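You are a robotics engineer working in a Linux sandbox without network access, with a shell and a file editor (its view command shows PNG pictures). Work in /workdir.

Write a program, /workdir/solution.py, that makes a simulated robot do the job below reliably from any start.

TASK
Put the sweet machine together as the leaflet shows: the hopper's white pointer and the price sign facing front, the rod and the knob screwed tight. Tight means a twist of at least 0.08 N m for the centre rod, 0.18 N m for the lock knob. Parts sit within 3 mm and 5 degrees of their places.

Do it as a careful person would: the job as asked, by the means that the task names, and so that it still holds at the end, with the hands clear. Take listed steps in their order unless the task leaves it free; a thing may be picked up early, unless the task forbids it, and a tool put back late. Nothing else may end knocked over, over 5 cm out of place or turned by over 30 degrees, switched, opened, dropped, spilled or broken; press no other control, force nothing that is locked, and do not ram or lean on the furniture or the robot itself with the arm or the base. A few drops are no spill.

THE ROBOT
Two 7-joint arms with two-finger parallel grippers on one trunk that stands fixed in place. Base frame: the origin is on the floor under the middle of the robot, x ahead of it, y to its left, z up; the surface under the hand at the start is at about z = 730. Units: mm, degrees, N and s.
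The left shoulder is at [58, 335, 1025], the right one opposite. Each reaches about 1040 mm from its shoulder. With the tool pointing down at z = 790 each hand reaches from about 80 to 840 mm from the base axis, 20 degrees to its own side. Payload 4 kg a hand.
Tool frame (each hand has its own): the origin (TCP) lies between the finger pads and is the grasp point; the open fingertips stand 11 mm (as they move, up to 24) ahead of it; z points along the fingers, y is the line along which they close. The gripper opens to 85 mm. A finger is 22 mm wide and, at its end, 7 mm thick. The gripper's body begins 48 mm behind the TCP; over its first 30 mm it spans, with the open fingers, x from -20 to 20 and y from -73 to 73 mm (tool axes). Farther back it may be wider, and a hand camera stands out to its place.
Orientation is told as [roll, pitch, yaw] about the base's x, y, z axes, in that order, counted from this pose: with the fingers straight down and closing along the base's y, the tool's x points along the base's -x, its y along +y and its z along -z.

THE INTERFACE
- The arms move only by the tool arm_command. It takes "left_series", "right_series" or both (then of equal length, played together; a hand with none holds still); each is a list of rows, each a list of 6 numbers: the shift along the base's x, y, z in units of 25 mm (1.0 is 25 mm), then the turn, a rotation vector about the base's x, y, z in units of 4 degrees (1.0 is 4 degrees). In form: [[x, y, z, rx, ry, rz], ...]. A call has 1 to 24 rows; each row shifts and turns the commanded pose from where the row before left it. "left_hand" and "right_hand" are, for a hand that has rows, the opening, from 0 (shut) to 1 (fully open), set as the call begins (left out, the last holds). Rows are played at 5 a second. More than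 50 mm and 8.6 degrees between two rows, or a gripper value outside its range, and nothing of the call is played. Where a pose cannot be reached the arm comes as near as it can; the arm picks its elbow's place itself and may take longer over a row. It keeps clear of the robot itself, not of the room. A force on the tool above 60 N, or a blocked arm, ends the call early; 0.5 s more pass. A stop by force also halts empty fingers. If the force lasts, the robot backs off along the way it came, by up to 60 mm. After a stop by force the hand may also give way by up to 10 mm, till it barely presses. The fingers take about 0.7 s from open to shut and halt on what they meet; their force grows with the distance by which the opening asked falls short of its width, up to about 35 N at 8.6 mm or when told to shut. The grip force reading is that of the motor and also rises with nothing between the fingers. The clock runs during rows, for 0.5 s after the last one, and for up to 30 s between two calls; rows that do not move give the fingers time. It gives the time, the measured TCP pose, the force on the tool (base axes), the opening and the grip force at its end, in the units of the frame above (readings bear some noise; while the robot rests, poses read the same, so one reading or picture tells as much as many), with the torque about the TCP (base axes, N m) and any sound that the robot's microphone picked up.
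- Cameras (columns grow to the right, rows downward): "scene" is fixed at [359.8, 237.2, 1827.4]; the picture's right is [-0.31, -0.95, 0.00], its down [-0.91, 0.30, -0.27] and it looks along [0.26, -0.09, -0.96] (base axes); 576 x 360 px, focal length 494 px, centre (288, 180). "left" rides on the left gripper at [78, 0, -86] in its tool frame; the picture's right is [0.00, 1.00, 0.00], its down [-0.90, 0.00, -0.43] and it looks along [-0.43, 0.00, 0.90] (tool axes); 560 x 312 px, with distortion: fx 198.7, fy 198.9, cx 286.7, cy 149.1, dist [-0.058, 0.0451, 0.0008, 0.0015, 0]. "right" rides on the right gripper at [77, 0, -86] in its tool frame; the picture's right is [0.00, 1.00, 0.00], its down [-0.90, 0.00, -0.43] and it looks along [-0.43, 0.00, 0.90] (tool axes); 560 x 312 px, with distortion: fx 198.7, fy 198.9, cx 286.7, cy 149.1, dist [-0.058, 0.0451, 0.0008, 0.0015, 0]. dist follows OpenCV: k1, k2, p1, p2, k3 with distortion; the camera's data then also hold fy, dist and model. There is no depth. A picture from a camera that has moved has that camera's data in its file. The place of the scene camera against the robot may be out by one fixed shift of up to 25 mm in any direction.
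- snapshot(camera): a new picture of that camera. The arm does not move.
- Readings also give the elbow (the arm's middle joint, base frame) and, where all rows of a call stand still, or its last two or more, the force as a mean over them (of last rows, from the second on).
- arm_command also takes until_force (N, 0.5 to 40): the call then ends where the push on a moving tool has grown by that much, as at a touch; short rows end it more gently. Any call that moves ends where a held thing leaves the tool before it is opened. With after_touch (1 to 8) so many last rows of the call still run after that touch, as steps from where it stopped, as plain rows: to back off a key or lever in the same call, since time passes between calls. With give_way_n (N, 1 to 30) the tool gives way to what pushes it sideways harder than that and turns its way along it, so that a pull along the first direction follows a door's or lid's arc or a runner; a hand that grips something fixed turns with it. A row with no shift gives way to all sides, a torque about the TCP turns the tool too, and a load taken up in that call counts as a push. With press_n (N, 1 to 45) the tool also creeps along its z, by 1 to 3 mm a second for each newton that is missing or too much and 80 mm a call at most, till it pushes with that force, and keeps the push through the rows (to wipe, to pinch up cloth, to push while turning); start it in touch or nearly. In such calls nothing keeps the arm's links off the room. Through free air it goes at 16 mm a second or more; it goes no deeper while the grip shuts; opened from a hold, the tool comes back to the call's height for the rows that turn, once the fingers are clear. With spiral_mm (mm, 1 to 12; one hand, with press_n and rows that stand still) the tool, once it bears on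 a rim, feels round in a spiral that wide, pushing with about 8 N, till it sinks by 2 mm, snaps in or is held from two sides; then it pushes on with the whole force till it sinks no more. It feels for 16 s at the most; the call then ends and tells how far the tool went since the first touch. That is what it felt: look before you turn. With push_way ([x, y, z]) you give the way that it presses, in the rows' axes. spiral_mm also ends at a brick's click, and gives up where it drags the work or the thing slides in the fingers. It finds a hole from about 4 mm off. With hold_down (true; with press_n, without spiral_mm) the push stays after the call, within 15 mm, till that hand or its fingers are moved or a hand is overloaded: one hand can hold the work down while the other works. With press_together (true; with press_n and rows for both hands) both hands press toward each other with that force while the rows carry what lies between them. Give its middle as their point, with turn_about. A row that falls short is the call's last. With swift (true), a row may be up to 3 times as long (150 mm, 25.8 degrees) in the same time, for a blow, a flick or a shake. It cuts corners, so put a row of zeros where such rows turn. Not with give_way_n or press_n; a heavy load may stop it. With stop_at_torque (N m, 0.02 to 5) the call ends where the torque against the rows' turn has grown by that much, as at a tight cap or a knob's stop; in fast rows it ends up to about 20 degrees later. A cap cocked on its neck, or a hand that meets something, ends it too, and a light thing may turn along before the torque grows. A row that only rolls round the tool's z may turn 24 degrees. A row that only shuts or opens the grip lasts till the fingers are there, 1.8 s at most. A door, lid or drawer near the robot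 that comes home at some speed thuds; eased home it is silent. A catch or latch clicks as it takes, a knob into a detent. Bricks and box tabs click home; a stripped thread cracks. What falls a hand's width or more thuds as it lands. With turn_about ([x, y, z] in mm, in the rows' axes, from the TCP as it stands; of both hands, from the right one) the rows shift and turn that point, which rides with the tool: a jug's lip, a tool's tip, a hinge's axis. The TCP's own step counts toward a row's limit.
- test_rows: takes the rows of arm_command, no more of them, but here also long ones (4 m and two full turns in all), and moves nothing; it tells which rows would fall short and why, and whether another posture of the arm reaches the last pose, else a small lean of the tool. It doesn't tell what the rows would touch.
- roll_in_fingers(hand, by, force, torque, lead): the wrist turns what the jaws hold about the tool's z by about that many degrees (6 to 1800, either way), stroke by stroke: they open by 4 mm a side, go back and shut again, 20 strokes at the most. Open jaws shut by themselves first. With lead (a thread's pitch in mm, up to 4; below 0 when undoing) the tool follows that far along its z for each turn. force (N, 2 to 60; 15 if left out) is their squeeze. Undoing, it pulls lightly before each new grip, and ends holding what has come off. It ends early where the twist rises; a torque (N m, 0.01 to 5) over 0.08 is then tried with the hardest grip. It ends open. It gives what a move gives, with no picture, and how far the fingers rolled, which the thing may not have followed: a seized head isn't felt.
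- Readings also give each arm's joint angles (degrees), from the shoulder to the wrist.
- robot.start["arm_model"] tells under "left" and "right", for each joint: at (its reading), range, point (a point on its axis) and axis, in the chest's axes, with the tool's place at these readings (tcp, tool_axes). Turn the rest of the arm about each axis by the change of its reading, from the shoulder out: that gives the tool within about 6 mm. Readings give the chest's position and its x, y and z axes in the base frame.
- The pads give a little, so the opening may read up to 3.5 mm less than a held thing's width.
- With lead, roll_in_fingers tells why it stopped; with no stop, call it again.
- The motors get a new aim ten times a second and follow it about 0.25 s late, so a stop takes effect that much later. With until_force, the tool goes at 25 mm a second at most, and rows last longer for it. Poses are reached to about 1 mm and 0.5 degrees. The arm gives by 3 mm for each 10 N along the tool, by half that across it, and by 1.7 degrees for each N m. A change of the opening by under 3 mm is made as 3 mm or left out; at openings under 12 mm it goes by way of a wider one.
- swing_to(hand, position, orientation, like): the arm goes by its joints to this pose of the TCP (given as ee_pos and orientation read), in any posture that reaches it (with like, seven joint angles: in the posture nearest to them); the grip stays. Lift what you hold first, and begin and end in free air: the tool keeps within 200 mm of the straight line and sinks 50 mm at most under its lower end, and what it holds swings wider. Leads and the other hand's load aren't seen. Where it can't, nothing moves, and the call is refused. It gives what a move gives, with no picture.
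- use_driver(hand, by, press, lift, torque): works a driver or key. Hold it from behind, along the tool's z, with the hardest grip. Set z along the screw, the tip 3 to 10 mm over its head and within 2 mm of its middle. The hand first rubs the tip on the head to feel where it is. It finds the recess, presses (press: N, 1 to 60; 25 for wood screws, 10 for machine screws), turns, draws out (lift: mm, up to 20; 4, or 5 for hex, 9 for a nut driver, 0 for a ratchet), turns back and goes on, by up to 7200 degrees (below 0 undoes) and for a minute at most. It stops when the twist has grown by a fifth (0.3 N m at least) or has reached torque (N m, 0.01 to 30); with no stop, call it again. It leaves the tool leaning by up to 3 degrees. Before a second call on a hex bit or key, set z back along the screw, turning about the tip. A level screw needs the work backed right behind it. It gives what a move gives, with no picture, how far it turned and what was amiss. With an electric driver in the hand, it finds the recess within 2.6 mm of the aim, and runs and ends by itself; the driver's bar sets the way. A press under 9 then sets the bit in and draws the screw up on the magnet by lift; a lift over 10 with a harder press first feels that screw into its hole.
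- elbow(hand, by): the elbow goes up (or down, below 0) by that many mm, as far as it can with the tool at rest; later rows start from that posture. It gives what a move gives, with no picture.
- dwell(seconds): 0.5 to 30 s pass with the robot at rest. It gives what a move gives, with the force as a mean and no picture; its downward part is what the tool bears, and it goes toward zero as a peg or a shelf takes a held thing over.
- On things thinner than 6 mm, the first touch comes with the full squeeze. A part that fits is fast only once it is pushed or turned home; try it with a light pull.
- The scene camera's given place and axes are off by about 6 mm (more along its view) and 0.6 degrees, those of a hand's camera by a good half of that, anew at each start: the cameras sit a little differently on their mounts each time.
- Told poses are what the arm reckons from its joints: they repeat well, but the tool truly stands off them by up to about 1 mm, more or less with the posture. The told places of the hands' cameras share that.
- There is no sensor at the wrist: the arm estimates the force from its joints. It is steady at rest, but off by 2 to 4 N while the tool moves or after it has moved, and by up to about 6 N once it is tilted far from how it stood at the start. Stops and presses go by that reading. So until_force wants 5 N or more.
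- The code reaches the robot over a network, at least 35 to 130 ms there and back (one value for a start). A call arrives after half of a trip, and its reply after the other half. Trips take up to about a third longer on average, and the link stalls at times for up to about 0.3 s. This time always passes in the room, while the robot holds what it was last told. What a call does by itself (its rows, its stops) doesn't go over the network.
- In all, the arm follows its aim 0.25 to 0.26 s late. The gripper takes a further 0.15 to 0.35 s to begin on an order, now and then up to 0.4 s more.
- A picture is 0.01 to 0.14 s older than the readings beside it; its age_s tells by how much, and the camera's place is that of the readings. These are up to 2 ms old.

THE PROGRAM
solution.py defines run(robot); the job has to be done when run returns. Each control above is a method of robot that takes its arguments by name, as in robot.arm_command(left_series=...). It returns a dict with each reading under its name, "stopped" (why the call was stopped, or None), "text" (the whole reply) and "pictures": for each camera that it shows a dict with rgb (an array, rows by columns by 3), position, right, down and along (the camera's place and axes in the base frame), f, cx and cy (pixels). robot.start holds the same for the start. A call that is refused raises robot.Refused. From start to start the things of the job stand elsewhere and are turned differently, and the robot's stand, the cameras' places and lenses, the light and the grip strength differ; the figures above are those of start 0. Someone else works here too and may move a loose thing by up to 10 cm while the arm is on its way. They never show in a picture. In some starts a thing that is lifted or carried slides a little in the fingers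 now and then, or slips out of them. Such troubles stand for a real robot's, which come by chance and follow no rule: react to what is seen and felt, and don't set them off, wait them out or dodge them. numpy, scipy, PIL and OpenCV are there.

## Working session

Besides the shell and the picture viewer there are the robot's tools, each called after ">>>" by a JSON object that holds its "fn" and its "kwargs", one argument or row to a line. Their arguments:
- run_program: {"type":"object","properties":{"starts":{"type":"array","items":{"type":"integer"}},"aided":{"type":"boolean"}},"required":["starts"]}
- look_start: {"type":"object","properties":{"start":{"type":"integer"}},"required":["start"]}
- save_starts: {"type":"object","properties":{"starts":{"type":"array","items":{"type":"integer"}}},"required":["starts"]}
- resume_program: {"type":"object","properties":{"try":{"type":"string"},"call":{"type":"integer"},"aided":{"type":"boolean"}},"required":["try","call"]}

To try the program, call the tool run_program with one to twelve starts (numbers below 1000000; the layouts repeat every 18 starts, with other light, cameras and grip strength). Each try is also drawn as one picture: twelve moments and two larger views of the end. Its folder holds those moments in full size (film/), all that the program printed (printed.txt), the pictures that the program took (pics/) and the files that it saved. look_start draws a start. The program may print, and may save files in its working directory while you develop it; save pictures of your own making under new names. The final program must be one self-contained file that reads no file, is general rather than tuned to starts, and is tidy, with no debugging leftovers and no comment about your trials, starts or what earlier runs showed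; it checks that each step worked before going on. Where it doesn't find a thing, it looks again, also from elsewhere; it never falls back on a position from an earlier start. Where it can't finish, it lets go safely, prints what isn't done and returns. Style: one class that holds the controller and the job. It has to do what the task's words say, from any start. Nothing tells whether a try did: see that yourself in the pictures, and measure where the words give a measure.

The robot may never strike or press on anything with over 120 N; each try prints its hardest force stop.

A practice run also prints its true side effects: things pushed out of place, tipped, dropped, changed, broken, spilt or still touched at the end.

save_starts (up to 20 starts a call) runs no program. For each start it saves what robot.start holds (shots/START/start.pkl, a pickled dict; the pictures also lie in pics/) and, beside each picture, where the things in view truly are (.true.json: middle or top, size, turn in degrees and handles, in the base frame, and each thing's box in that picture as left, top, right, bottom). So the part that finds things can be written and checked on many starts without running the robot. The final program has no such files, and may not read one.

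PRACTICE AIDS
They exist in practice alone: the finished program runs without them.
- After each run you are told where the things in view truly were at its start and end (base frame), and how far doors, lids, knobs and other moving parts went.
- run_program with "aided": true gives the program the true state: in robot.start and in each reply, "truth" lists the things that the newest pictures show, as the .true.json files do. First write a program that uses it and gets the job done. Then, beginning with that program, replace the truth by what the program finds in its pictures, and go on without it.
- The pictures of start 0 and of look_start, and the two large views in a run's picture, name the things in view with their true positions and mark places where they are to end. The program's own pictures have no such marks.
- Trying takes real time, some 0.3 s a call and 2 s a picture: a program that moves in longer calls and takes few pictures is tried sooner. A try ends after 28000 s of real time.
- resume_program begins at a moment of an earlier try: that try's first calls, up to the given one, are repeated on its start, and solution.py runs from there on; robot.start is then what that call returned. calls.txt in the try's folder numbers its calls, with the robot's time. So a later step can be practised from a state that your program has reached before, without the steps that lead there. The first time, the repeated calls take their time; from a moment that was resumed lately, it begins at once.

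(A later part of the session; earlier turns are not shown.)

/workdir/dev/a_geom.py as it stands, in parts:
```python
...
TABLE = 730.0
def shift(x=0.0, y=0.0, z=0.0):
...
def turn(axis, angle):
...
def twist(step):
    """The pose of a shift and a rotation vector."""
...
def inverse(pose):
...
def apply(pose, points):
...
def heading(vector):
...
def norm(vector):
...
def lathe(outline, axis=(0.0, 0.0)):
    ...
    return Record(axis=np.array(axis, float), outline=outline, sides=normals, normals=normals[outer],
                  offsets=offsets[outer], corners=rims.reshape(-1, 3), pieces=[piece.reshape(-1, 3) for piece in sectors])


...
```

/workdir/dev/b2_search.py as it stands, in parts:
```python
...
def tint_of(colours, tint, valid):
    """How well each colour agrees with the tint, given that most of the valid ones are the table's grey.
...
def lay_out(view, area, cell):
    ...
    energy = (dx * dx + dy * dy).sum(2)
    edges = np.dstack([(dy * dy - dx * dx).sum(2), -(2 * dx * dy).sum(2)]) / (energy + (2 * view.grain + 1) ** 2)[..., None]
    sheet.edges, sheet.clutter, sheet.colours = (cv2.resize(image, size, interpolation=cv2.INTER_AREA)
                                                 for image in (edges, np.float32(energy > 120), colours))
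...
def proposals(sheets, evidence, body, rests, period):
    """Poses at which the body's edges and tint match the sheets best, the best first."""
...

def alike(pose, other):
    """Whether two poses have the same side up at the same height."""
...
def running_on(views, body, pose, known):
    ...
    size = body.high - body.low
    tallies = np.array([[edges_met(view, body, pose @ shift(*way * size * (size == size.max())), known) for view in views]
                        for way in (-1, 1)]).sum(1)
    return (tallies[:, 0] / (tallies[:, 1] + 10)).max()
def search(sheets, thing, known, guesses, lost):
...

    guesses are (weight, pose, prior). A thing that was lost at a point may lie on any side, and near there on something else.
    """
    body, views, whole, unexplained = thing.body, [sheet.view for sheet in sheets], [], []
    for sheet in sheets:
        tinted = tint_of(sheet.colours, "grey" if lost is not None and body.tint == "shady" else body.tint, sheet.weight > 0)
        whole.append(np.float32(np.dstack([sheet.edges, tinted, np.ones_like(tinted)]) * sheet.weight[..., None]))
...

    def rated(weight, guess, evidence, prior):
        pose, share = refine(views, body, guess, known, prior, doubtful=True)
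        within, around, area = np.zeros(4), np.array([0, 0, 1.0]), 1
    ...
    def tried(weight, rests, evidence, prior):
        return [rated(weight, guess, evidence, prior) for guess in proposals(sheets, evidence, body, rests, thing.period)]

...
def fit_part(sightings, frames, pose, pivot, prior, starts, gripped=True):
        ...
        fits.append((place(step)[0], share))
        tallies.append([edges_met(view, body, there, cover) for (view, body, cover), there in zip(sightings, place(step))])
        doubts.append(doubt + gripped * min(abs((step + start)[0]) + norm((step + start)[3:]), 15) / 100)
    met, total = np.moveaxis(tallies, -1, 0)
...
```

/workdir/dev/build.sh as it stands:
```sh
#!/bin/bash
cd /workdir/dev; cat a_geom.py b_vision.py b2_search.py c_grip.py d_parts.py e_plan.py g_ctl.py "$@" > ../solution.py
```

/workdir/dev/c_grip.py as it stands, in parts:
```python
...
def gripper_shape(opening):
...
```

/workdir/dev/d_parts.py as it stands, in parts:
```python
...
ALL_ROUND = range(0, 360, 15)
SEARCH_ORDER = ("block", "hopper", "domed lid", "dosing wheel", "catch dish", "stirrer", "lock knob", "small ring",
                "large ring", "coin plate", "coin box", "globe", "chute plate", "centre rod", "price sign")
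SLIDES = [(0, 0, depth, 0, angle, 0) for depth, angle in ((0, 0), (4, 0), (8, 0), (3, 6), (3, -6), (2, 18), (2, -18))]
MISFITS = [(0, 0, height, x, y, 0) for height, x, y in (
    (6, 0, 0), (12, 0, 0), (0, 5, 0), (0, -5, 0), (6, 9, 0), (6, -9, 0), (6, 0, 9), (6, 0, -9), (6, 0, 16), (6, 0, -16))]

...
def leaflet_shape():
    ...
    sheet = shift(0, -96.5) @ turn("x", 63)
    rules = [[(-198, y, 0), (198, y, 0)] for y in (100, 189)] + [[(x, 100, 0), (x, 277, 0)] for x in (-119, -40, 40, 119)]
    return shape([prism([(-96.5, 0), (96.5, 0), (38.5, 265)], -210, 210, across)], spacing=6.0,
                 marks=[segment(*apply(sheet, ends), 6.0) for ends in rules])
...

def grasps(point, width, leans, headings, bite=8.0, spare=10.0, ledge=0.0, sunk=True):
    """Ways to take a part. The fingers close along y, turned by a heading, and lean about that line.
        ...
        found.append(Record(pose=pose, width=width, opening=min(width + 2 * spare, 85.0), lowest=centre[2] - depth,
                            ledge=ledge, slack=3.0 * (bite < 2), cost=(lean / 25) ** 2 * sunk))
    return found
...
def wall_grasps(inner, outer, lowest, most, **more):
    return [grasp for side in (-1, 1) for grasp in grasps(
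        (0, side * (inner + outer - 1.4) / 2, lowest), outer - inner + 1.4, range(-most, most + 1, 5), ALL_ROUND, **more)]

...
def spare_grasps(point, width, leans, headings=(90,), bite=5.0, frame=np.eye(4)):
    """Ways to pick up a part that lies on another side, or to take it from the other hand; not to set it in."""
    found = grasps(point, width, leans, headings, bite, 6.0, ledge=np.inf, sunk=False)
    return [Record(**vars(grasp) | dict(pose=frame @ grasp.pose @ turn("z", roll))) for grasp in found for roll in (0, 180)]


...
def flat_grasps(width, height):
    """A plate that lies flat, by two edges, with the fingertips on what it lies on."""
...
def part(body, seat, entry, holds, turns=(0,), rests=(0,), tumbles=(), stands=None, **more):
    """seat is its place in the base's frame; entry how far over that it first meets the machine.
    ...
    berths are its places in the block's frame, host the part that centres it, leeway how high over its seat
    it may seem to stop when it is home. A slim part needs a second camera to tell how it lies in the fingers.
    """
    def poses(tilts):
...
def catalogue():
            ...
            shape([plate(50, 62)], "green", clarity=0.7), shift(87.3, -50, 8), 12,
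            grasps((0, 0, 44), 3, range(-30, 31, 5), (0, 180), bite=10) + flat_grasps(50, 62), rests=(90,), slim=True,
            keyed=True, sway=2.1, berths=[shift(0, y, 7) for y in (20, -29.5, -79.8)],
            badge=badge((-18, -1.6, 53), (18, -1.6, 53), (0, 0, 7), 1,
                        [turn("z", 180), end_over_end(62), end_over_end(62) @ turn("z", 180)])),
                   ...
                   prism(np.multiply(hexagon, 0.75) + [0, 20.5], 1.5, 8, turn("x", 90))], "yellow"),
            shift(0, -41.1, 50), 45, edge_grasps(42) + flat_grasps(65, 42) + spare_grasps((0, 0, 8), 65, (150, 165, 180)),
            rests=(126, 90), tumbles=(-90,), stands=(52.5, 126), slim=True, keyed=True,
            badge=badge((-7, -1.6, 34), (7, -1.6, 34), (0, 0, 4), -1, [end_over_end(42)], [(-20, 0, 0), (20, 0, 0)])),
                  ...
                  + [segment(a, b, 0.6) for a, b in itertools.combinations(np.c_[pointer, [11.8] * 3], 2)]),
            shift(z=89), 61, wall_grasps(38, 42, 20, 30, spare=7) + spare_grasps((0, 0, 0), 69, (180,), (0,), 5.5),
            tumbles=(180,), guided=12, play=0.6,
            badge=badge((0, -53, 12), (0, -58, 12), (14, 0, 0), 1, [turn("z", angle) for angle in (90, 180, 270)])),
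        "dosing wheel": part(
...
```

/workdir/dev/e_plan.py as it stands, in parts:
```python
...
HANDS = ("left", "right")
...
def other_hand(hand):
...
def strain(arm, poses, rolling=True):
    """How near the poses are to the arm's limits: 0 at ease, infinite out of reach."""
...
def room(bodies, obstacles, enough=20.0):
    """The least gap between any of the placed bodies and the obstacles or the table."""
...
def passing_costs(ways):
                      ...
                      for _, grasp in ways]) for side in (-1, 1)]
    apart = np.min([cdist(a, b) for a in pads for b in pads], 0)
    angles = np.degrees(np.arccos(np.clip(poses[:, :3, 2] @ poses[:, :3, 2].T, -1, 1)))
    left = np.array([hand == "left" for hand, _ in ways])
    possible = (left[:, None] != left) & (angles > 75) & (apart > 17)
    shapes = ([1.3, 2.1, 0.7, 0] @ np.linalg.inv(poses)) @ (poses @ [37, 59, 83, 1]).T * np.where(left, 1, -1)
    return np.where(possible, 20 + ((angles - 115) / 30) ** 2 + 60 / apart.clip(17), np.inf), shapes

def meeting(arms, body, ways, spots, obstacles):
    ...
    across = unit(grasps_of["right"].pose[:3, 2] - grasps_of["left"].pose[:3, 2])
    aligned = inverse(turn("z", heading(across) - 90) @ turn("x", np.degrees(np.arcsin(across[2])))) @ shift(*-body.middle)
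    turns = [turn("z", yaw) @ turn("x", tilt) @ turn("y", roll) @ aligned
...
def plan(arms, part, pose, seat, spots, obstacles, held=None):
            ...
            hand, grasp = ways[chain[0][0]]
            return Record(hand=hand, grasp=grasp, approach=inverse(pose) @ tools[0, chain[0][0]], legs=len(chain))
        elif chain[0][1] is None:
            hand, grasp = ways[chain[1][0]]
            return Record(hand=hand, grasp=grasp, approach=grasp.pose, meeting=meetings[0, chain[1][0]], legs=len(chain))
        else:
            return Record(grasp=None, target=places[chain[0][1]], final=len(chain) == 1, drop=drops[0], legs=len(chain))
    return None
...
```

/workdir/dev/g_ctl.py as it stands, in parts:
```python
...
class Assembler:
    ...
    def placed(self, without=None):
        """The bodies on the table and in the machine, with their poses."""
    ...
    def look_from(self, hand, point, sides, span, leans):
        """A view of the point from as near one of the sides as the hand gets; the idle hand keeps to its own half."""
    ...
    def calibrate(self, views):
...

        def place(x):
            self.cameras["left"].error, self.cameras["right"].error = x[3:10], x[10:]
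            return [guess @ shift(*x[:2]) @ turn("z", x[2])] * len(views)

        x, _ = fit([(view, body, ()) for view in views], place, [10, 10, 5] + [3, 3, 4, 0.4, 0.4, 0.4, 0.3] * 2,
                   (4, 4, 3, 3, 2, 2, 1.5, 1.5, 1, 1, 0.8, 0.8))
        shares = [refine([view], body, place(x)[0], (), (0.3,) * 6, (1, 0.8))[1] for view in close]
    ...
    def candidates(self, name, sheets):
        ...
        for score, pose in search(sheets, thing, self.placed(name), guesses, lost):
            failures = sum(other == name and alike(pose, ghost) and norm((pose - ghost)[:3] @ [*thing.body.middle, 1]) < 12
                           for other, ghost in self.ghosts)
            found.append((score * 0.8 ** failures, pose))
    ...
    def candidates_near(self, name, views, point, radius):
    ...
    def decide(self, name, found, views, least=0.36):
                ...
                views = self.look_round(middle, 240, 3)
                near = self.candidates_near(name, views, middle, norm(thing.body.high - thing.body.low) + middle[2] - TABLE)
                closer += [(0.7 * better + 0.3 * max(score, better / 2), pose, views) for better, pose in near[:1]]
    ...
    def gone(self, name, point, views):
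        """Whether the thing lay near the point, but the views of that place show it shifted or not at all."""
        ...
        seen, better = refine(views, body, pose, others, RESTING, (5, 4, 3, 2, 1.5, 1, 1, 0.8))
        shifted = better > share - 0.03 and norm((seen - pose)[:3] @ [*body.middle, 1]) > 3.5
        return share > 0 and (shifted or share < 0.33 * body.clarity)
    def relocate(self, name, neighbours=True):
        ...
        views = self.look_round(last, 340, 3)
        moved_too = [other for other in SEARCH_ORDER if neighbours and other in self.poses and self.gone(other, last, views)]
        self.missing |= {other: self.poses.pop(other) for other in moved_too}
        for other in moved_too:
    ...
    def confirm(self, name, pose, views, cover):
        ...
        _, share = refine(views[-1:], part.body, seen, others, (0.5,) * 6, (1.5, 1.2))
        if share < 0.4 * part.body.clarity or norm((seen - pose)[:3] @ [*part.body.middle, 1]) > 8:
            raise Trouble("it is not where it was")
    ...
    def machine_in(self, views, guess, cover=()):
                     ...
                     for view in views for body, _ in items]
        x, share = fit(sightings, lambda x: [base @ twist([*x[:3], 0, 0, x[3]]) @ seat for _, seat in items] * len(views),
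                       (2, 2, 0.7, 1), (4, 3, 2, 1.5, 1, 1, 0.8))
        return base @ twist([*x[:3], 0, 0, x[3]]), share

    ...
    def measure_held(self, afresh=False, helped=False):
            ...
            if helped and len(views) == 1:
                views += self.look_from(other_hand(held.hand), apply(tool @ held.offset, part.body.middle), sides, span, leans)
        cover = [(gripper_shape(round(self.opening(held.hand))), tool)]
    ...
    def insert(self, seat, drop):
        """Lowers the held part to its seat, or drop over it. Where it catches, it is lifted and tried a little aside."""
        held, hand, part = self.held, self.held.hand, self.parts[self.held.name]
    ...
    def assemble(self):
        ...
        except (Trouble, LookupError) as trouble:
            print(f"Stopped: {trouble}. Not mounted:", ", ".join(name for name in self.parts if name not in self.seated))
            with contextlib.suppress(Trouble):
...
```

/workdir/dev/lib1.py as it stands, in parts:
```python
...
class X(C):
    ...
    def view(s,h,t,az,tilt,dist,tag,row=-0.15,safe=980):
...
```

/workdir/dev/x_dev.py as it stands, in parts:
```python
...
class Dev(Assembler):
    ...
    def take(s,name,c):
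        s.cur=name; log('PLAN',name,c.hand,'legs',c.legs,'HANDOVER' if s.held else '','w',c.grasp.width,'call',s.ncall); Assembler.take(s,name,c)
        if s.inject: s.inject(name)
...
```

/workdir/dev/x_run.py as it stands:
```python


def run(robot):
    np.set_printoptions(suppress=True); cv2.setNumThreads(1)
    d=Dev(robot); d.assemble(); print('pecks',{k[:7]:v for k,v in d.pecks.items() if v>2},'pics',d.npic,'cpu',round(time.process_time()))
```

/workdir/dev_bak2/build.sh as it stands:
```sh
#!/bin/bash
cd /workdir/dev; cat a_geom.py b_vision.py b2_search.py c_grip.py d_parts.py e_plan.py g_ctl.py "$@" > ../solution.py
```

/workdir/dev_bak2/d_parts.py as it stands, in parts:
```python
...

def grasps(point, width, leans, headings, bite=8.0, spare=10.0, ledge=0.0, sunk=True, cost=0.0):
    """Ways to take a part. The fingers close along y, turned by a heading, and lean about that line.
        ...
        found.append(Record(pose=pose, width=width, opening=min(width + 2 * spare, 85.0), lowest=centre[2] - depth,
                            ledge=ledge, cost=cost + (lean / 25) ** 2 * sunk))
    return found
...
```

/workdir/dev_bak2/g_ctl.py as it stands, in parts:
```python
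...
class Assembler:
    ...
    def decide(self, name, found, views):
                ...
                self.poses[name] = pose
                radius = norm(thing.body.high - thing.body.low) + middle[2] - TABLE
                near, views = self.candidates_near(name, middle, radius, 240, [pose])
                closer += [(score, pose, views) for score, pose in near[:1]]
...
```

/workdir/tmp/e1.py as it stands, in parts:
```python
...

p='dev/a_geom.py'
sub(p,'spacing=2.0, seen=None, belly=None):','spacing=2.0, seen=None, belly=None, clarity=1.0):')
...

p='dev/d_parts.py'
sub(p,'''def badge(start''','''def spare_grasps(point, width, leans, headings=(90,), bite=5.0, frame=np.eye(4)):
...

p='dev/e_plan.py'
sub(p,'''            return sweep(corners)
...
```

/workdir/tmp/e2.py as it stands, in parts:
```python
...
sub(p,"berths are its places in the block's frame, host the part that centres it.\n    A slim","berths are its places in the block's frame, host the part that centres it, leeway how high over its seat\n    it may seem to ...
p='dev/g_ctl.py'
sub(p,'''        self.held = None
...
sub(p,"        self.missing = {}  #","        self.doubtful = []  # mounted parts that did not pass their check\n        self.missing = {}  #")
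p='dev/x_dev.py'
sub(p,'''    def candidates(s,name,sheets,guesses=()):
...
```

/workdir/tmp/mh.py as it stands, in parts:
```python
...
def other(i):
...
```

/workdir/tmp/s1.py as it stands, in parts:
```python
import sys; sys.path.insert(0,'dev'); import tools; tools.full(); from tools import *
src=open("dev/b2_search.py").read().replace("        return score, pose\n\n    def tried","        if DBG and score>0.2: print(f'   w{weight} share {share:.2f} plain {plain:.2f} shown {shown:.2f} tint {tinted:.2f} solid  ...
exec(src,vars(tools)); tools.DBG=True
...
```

```bash
cd /workdir; export OMP_NUM_THREADS=1; rm -rf dev_bak5; cp -r dev dev_bak5; python - <<'E'
import sys,re; sys.path.insert(0,'tmp'); from ed import *
a='dev/a_geom.py'; b='dev/b2_search.py'; d='dev/d_parts.py'; e='dev/e_plan.py'; g='dev/g_ctl.py'
sub(a,'corners=rims.reshape(-1, 3), pieces=','corners=rims.reshape(-1, 3),\n                  pieces=')
sub(b,'''-(2 * dx * dy).sum(2)]) / (energy + (2 * view.grain + 1) ** 2)[..., None]''','''-(2 * dx * dy).sum(2)])
    edges /= (energy + (2 * view.grain + 1) ** 2)[..., None]''')
sub(b,'''    tallies = np.array([[edges_met(view, body, pose @ shift(*way * size * (size == size.max())), known) for view in views]
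                        for way in (-1, 1)]).sum(1)''','''    length = size * (size == size.max())
    tallies = np.array([[edges_met(view, body, pose @ shift(*way * length), known) for view in views]
                        for way in (-1, 1)]).sum(1)''')
sub(b,'''A thing that was lost at a point may lie on any side, and near there on something else.''','''A thing that was lost at a point may lie on any side, and near there
    on something else.''')
sub(b,'''    for sheet in sheets:
        tinted = tint_of(sheet.colours, "grey" if lost is not None and body.tint == "shady" else body.tint, sheet.weight > 0)''','''    tint = "grey" if lost is not None and body.tint == "shady" else body.tint
    for sheet in sheets:
        tinted = tint_of(sheet.colours, tint, sheet.weight > 0)''')
sub(b,'''evidence, prior) for guess in proposals(sheets''','''evidence, prior)
                for guess in proposals(sheets''')
sub(b,'''there, cover) for (view, body, cover), there''','''there, cover)
                        for (view, body, cover), there''')
sub(d,'''MISFITS = [(0, 0, height, x, y, 0) for height, x, y in (
    (6, 0, 0), (12, 0, 0), (0, 5, 0), (0, -5, 0), (6, 9, 0), (6, -9, 0), (6, 0, 9), (6, 0, -9), (6, 0, 16), (6, 0, -16))]''',
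'''MISFITS = [(0, 0, height, x, y, 0) for height, x, y in ((6, 0, 0), (12, 0, 0), (0, 5, 0), (0, -5, 0), (6, 9, 0),
                                                        (6, -9, 0), (6, 0, 9), (6, 0, -9), (6, 0, 16), (6, 0, -16))]''')
sub(d,'''for y in (100, 189)] + [[(x, 100''','''for y in (100, 189)]
    rules += [[(x, 100''')
sub(d,'''    return [grasp for side in (-1, 1) for grasp in grasps(
        (0, side * (inner + outer - 1.4) / 2, lowest), outer - inner + 1.4, range(-most, most + 1, 5), ALL_ROUND, **more)]''',
'''    """A ring by its wall, which the facets inside make thicker."""
    middle, width, leans = (inner + outer - 1.4) / 2, outer - inner + 1.4, range(-most, most + 1, 5)
    return [grasp for y in (-middle, middle) for grasp in grasps((0, y, lowest), width, leans, ALL_ROUND, **more)]''')
sub(d,'''turn("z", roll))) for grasp in found''','''turn("z", roll)))
            for grasp in found''')
sub(d,'''shift(0, -41.1, 50), 45, edge_grasps''','''shift(0, -41.1, 50), 45,
            edge_grasps''')
sub(d,'''    it may seem to stop when it is home. A slim part needs a second camera to tell how it lies in the fingers.
''','''    it may seem to stop when it is home, sway how far its top may stand off to the front or the back.
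    A slim part needs a second camera to tell how it lies in the fingers; a keyed one fits only at its exact turn.
    It is measured at hover over its entry, and lowered with push. From guided down the post holds it in line;
    play is how far off it still goes in.
''')
sub(e,'''    aligned = inverse(turn("z", heading(across) - 90) @ turn("x", np.degrees(np.arcsin(across[2])))) @ shift(*-body.middle)''',
'''    aligned = turn("x", -np.degrees(np.arcsin(across[2]))) @ turn("z", 90 - heading(across)) @ shift(*-body.middle)''')
sub(e,''', legs=len(chain))
        elif chain[0][1]''',''')
        elif chain[0][1]''')
sub(e,'chain[1][0]], legs=len(chain))','chain[1][0]])')
sub(e,'drop=drops[0], legs=len(chain))','drop=drops[0])')
sub('dev/x_dev.py',"'legs',c.legs,","")
sub(g,'''            failures = sum(other == name and alike(pose, ghost) and norm((pose - ghost)[:3] @ [*thing.body.middle, 1]) < 12
''','''            failures = sum(other == name and alike(pose, ghost) and apart(thing.body, pose, ghost) < 12
''')
sub(g,'norm((seen - pose)[:3] @ [*body.middle, 1]) > 3.5','apart(body, seen, pose) > 3.5')
sub(g,'norm((seen - pose)[:3] @ [*part.body.middle, 1]) > 8','apart(part.body, seen, pose) > 8')
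sub(b,'''def alike(pose, other):''','''def apart(body, pose, other):
    """How far the body's middle moves from one pose to the other."""
    return norm(apply(pose, body.middle) - apply(other, body.middle))


def alike(pose, other):''')
sub(e,'apart = np.min([cdist','gaps = np.min([cdist'); sub(e,'(apart > 17)','(gaps > 17)'); sub(e,'apart.clip(17)','gaps.clip(17)')
sub(g,'''                near = self.candidates_near(name, views, middle, norm(thing.body.high - thing.body.low) + middle[2] - TABLE)''',
'''                radius = norm(thing.body.high - thing.body.low) + middle[2] - TABLE
                near = self.candidates_near(name, views, middle, radius)''')
sub(g,'''        moved_too = [other for other in SEARCH_ORDER if neighbours and other in self.poses and self.gone(other, last, views)]''',
'''        moved_too = [other for other in SEARCH_ORDER
                     if neighbours and other in self.poses and self.gone(other, last, views)]''')
sub(g,'''        x, share = fit(sightings, lambda x: [base @ twist([*x[:3], 0, 0, x[3]]) @ seat for _, seat in items] * len(views),
                       (2, 2, 0.7, 1), (4, 3, 2, 1.5, 1, 1, 0.8))
        return base @ twist([*x[:3], 0, 0, x[3]]), share''','''
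        def place(x):
            return [base @ twist([*x[:3], 0, 0, x[3]]) @ seat for _, seat in items] * len(views)

        x, share = fit(sightings, place, (2, 2, 0.7, 1), (4, 3, 2, 1.5, 1, 1, 0.8))
        return base @ twist([*x[:3], 0, 0, x[3]]), share''')
sub(g,'''                views += self.look_from(other_hand(held.hand), apply(tool @ held.offset, part.body.middle), sides, span, leans)''',
'''                middle = apply(tool @ held.offset, part.body.middle)
                views += self.look_from(other_hand(held.hand), middle, sides, span, leans)''')
sub(g,'''or drop over it. Where it catches, it is lifted and tried a little aside."""''','''or drop over it. Where it catches, it is tried again a little aside."""''')
sub(g,'''            print(f"Stopped: {trouble}. Not mounted:", ", ".join(name for name in self.parts if name not in self.seated))''',
'''            left_over = [name for name in self.parts if name not in self.seated]
            print(f"Stopped: {trouble}. Not mounted:", ", ".join(left_over))''')
E
printf '\n\ndef run(robot):\n    Assembler(robot).assemble()\n' > dev/z_run.py; grep -n "legs" tmp/*.py dev/*.py | cut -c1-120; dev/build.sh z_run.py; awk 'length>120' solution.py; wc -l solution.py; python -c "import solution"; timeout 300 python tmp/sv.py "hopper,price sign" "025*"
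```

```text
tmp/e1.py:189:between(p,'def cheapest_chain(','# ---------------------------------------------------------------- feelin
tmp/e1.py:195:    for _ in range(legs):
tmp/e1.py:325:            return Record(hand=hand, grasp=grasp, approach=inverse(pose) @ tools[0, chain[0][0]], legs=len
tmp/e1.py:328:            return Record(hand=hand, grasp=grasp, approach=grasp.pose, meeting=meetings[0, chain[1][0]], l
tmp/e1.py:330:            return Record(grasp=None, target=places[chain[0][1]], final=len(chain) == 1, drop=drops[0], le
tmp/e2.py:552:        s.cur=name; log('PLAN',name,c.hand,'legs',c.legs,'HANDOVER' if s.held else '','w',c.grasp.width,'c
tmp/p.py:17:            if held: pose=r.meeting; out.append(f'HO>{r.hand[0]}{r.legs}'+(str(np.int32(pose[:3,3]))+str(f(r
tmp/p.py:18:            else: out.append(f'take{r.hand[0]}{r.legs}'+(str(f(r.hand,pose@r.approach)) if verbose else ''))
tmp/t4.py:5:def spy(taking,leaving,passing,goals,legs=4):
tmp/t4.py:6:    ch=cc(taking,leaving,passing,goals,legs)
dev/e_plan.py:141:def cheapest_chain(taking, leaving, passing, goals, legs=4):
dev/e_plan.py:147:    for _ in range(legs):
dev/x_phys.py:61:        log('PLAN',name,h,'legs',r.legs,'drop',r.drop,'call',s.ncall)
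2147 solution.py
025 26 hopper 0.65/0.58 price  0.65/0.16
025 28 hopper 0.65/0.57 price  0.75/0.20
025 29 hopper 0.62/0.55 price  0.73/0.16
025 30 hopper 0.62/0.55 price  0.77/0.32
025 31 hopper 0.63/0.57 price  0.54/0.36
025 32 hopper 0.61/0.55 price  0.49/0.31
```

```bash
cd /workdir; export OMP_NUM_THREADS=1; sed -i 's/{r.legs}//g' tmp/p.py; cat tmp/p.py
```

```text
import sys,json,time; sys.path.insert(0,'dev'); import tools; tools.full(); from tools import *
P,B=bodies_all(); TH=fixtures()|P
def setup(s):
    T=start_truth(f'x_start{s}'); st=pickle.load(open(f'shots/{s}/start.pkl','rb'))
    a=Assembler.__new__(Assembler); a.parts,a.things=P,TH; a.seated={}; a.held=None; a.missing={}
    a.arms={h:make_arm(st['arm_model'][h],st['chest position']) for h in HANDS}
    a.poses={n:tpose(T,n,B) for n in B}
    a.table=cv2.convexHull(np.float32(np.vstack([apply(pose, body.corners)[:, :2] for body, pose in a.placed("leaflet")])))
    return a
def chain(a,n,verbose=False):
    p=P[n]; out=[]; held=None; pose=a.poses[n]; t0=time.time()
    f=lambda h,x:(round(np.degrees(np.arccos(min(1,-x[2,2])))),*[int(v) for v in np.array(posture(a.arms[h],x))[[0,2,3]]])
    for k in range(12):
        r=plan(a.arms,p,pose,a.poses['base']@p.seat,a.free_spots(n,pose[:2,3]),a.placed(n),held)
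        if r is None: out.append('NOPLAN'); break
        if r.grasp:
            if held: pose=r.meeting; out.append(f'HO>{r.hand[0]}'+(str(np.int32(pose[:3,3]))+str(f(r.hand,pose@r.grasp.pose))+str(f(held.hand,pose@held.grasp.pose)) if verbose else ''))
            else: out.append(f'take{r.hand[0]}'+(str(f(r.hand,pose@r.approach)) if verbose else ''))
            held=Record(hand=r.hand,grasp=r.grasp)
        elif r.final: out.append('IN'+(str(f(held.hand,r.target@held.grasp.pose)) if verbose else '')); break
        else: pose=r.target; held=None; out.append('down'+(str(np.int32(pose[:2,3])) if verbose else ''))
    return out,time.time()-t0
if __name__=='__main__':
  for s in (eval(sys.argv[1]) if len(sys.argv)>1 else range(18)):
    a=setup(s); line=f'start {s}'
    for n,p in P.items():
        out,dt=chain(a,n)
        if len(out)>2 or out[-1]!='IN' or dt>3: line+=f' | {n} {" ".join(out)} {dt:.0f}s'
        del a.poses[n]; a.seated[n]=p.seat
    print(line,flush=True)
```

```bash
cd /workdir; export OMP_NUM_THREADS=1; cat > tmp/p2.py <<'E'
import sys; sys.path.insert(0,'tmp'); from p import *
for s in range(18):
    a=setup(s); line=f'{s}:'
    a.poses['hopper']=shift(*a.poses['hopper'][:2,3])@turn('z',37*s)@P['hopper'].tumbles[0]
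    for n,p in P.items():
        if n=='hopper': line+=' hop '+' '.join(chain(a,n)[0])
        del a.poses[n]; a.seated[n]=p.seat
    for n in ('price sign','catch dish'):
        a.poses[n]=a.poses['base']@a.seated.pop(n)@turn('x',2*(n=='price sign'))
        line+=f' | {n[6:]} '+' '.join(chain(a,n)[0]); del a.poses[n]; a.seated[n]=P[n].seat
    print(line,flush=True)
E
timeout 550 python tmp/p2.py
```

```text
0: hop NOPLAN | sign taker IN | dish NOPLAN
1: hop takel HO>r IN | sign taker IN | dish NOPLAN
2: hop takel HO>r IN | sign taker IN | dish NOPLAN
3: hop NOPLAN | sign taker IN | dish NOPLAN
4: hop takel HO>r IN | sign taker IN | dish NOPLAN
5: hop takel HO>r IN | sign taker IN | dish NOPLAN
6: hop takel HO>r IN | sign taker IN | dish NOPLAN
7: hop takel HO>r IN | sign taker IN | dish NOPLAN
8: hop takel HO>r IN | sign takel IN | dish NOPLAN
9: hop NOPLAN | sign taker IN | dish NOPLAN
10: hop takel HO>r IN | sign taker IN | dish NOPLAN
11: hop takel HO>r IN | sign takel IN | dish NOPLAN
12: hop takel HO>r IN | sign taker IN | dish NOPLAN
13: hop takel HO>r IN | sign taker IN | dish NOPLAN
14: hop takel HO>r IN | sign takel IN | dish NOPLAN
15: hop takel HO>r IN | sign taker IN | dish NOPLAN
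16: hop takel HO>r IN | sign NOPLAN | dish NOPLAN
17: hop takel HO>r IN | sign taker IN | dish NOPLAN
```

```bash
cd /workdir; export OMP_NUM_THREADS=1; python - <<'E'
import sys,re; sys.path.insert(0,'tmp'); from ed import *
d='dev/d_parts.py'
sub(d,'''shift(z=89), 61, wall_grasps(38, 42, 20, 30, spare=7) + spare_grasps((0, 0, 0), 69, (180,), (0,), 5.5),''',
'''shift(z=89), 61,
            wall_grasps(38, 42, 20, 30, spare=7) + spare_grasps((0, 0, 0), 69, (180,), (0,), 5.5)
            + spare_grasps((0, 0, 0), 69, (167, 193), (0,), 3.2),''')
sub(d,'''grasps((0, 0, 44), 3, range(-30, 31, 5), (0, 180), bite=10)''','''grasps((0, 0, 44), 3, range(-45, 46, 5), (0, 180), bite=10)''')
E
sed -i 's/for s in range(18)/for s in eval(sys.argv[1])/' tmp/p2.py; timeout 550 python tmp/p2.py "0,3,9,16"; python - <<'E'
import sys; sys.path.insert(0,'tmp'); from p import *
a=setup(16); print(a.poses['base'][:3,3],heading(a.poses['base'][:2,0]))
for n,p in P.items(): del a.poses[n]; a.seated[n]=p.seat
pose=a.poses['base']@a.seated.pop('price sign'); print(pose[:3,3])
for g in P['price sign'].grasps[:38:]:
    t=pose@g.pose
    print(int(np.degrees(np.arccos(-t[2,2]))),[round(float(strain(a.arms[h],t)),1) for h in HANDS],[round(float(room([(gripper_shape(o),t@shift(z=-z))],a.placed(),8))) for o,z in((23,0),(23,30),(85,80))],end='; ')
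E
```

```text
0: hop takel HO>r IN | sign taker IN | dish NOPLAN
3: hop takel HO>r IN | sign taker IN | dish NOPLAN
9: hop takel HO>r IN | sign taker IN | dish NOPLAN
16: hop takel HO>r IN | sign NOPLAN | dish NOPLAN
[601.12 -51.53 730.  ] -6.000000000000001
[ 682.72 -110.38  738.  ]
45 [0.0, 0.0] [-30, -30, -13]; 45 [inf, inf] [8, 8, 8]; 40 [0.0, 0.4] [-39, -35, -13]; 40 [inf, inf] [8, 8, 8]; 35 [0.0, 0.5] [-42, -39, -15]; 35 [inf, inf] [8, 8, 8]; 30 [0.0, 0.3] [-41, -39, -16]; 30 [inf, inf] [8, 8, 8]; 25 [0.1, 0.0] [-38, -34, -14]; 25 [inf, inf] [8, 8, 8]; 19 [0.2, 0.2] [-32, -30, -13]; 19 [inf, inf] [8, 8, 8]; 14 [0.8, 0.4] [-23, -23, -10]; 14 [inf, inf] [-1, 8, 8]; 10 [2.3, 0.7] [-14, -14, -6]; 10 [inf, 1.5] [-2, 5, 8]; 4 [inf, 0.9] [-9, -17, -1]; 4 [inf, 0.2] [-3, -3, 8]; 0 [inf, 1.0] [-10, -17, 5]; 0 [inf, 0.0] [-7, -8, 8]; 4 [inf, 1.4] [-4, -13, 8]; 4 [inf, 0.0] [-4, -13, 4]; 10 [inf, 2.7] [-7, -8, 8]; 10 [1.7, 0.0] [-13, -17, -4]; 14 [inf, inf] [-6, -2, 8]; 14 [0.3, 0.0] [-23, -23, -9]; 19 [inf, inf] [-2, 3, 8]; 19 [0.0, 0.0] [-32, -30, -10]; 25 [inf, inf] [-2, 8, 8]; 25 [0.0, 0.0] [-38, -34, -14]; 29 [inf, inf] [5, 8, 8]; 29 [0.0, 0.3] [-41, -39, -16]; 34 [inf, inf] [8, 8, 8]; 34 [0.0, 0.5] [-42, -39, -15]; 39 [inf, inf] [8, 8, 8]; 39 [0.0, 0.4] [-39, -35, -13]; 44 [inf, inf] [8, 8, 8]; 44 [0.0, 0.3] [-30, -30, -13]; 
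```

```bash
cd /workdir; export OMP_NUM_THREADS=1; python - <<'E'
import sys,re; sys.path.insert(0,'tmp'); from ed import *
d='dev/d_parts.py'
sub(d,'''grasps((0, 0, 44), 3, range(-45, 46, 5), (0, 180), bite=10) + flat_grasps(50, 62), rests=(90,), slim=True,
            keyed=True, sway=2.1, berths''','''grasps((0, 0, 44), 3, range(-30, 31, 5), (0, 180), bite=10) + flat_grasps(50, 62)
            + grasps((0, 0, 45), 50, range(-45, 46, 5), (90, 270), cost=12),
            rests=(90,), slim=True, keyed=True, sway=2.1, berths''')
sub(d,'ledge=0.0, sunk=True):','ledge=0.0, sunk=True, cost=0.0):')
sub(d,'cost=(lean / 25) ** 2 * sunk))','cost=cost + (lean / 25) ** 2 * sunk))')
E
timeout 550 python tmp/p2.py "16,"; timeout 500 python tmp/p.py | cut -c1-220
```

```text
16: hop takel HO>r IN | sign NOPLAN | dish NOPLAN
start 0 | coin plate taker down takel IN 2s
start 1 | coin plate taker down taker IN 2s
start 2 | coin plate takel down taker IN 1s
start 3 | coin plate taker HO>l IN 1s | hopper takel down takel IN 2s | globe takel down taker IN 0s
start 4 | coin plate takel down taker IN 1s
start 5 | coin plate taker HO>l IN 1s
start 6 | coin plate taker HO>l IN 1s
start 7 | coin plate taker down taker IN 2s
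start 8 | chute plate taker down taker IN 1s | coin plate taker down taker IN 4s
start 9 | coin plate taker HO>l IN 1s
start 10 | chute plate taker down takel IN 2s | coin plate taker down takel IN 3s
start 11 | coin plate taker down taker IN 3s
start 12 | coin plate taker down taker IN 2s | hopper takel IN 4s | small ring taker IN 3s
start 13 | coin plate takel down taker IN 2s | small ring taker IN 3s
start 14 | coin plate taker down taker IN 2s
start 15 | coin plate takel down taker IN 3s | small ring takel IN 3s
start 16 | chute plate taker down taker IN 2s | coin plate taker down taker IN 2s | hopper takel IN 3s | lock knob taker IN 3s
start 17 | coin plate taker down taker IN 2s | hopper takel IN 4s | small ring taker IN 3s
```

```bash
cd /workdir; export OMP_NUM_THREADS=1; python - <<'E'
import sys; sys.path.insert(0,'tmp'); from p import *
a=setup(16)
for n,p in P.items(): del a.poses[n]; a.seated[n]=p.seat
pose=a.poses['base']@a.seated.pop('price sign')
def show(G):
  for g in G:
    t=pose@g.pose; st=[round(float(max(strain(a.arms[h],t),strain(a.arms[h],shift(z=40)@t))),1) for h in HANDS]
    r=[round(float(room([(gripper_shape(o),shift(z=u)@t@shift(z=-z))],a.placed(),8))) for o,z,u in((round(g.opening),0,0),(round(g.opening),30,0),(round(g.opening),0,40),(85,80,0))]
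    if min(st)<9 and min(r)>-12: print(int(np.degrees(np.arccos(-t[2,2]))),st,r,end='; ')
  print()
show(P['price sign'].grasps[-38:])
show([g for x in(-16,16) for g in grasps((x,0,44),3,range(-30,31,5),(0,180),bite=10)])
E
```

```text
45 [inf, 0.0] [-1, 8, 1, 8]; 40 [inf, 0.0] [-1, 8, 1, 8]; 35 [inf, 0.0] [-1, 6, 1, 8]; 35 [0.3, inf] [-10, -7, -4, -9]; 30 [inf, 0.0] [-1, 4, 1, 8]; 30 [0.6, inf] [-9, -8, -4, -11]; 25 [inf, 0.0] [-1, 2, 0, 8]; 25 [1.2, inf] [-11, -8, -5, -11]; 19 [inf, 0.0] [-2, 0, 0, 8]; 14 [inf, 0.0] [-4, -3, -1, 8]; 14 [inf, 1.1] [-11, -5, -7, -6]; 10 [inf, 0.0] [-6, -3, -2, 7]; 10 [inf, 0.4] [-8, -3, -7, -8]; 4 [inf, 0.0] [-7, -3, -2, 0]; 4 [inf, 0.1] [-7, -3, -6, -9]; 0 [inf, 0.0] [-8, -4, -3, -4]; 0 [inf, 0.0] [-8, -4, -3, -4]; 4 [inf, 0.1] [-7, -3, -6, -9]; 4 [inf, 0.0] [-7, -3, -2, 0]; 10 [inf, 0.4] [-8, -3, -7, -8]; 10 [inf, 0.0] [-6, -3, -2, 7]; 14 [inf, 1.1] [-11, -5, -7, -6]; 14 [inf, 0.0] [-4, -3, -1, 8]; 19 [inf, 0.0] [-2, 0, 0, 8]; 25 [1.2, inf] [-11, -8, -5, -11]; 25 [inf, 0.0] [-1, 2, 0, 8]; 29 [0.6, inf] [-9, -8, -4, -11]; 29 [inf, 0.0] [-1, 4, 1, 8]; 34 [0.3, inf] [-10, -7, -4, -9]; 34 [inf, 0.0] [-1, 6, 1, 8]; 39 [inf, 0.0] [-1, 8, 1, 8]; 44 [inf, 0.0] [-1, 8, 1, 8]; 
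4 [inf, 1.2] [-1, 6, 6, 8]; 0 [inf, 0.1] [-4, -4, 0, 8]; 4 [inf, 0.0] [-3, -7, -5, 8]; 10 [inf, 1.0] [-6, -3, -6, 8]; 4 [inf, 0.1] [-11, -10, -11, 8]; 4 [inf, 2.4] [-1, -8, -8, 8]; 
```

```bash
cd /workdir; export OMP_NUM_THREADS=1; sed -i 's/range(-45, 46, 5), (90, 270), cost=12)/range(-45, 46, 5), (90, 270), spare=6, cost=12)/' dev/d_parts.py; python tmp/p2.py "16,"; dev/build.sh x_dev.py x_run.py; python -c "import solution"
```

```text
16: hop takel HO>r IN | sign NOPLAN | dish NOPLAN
```

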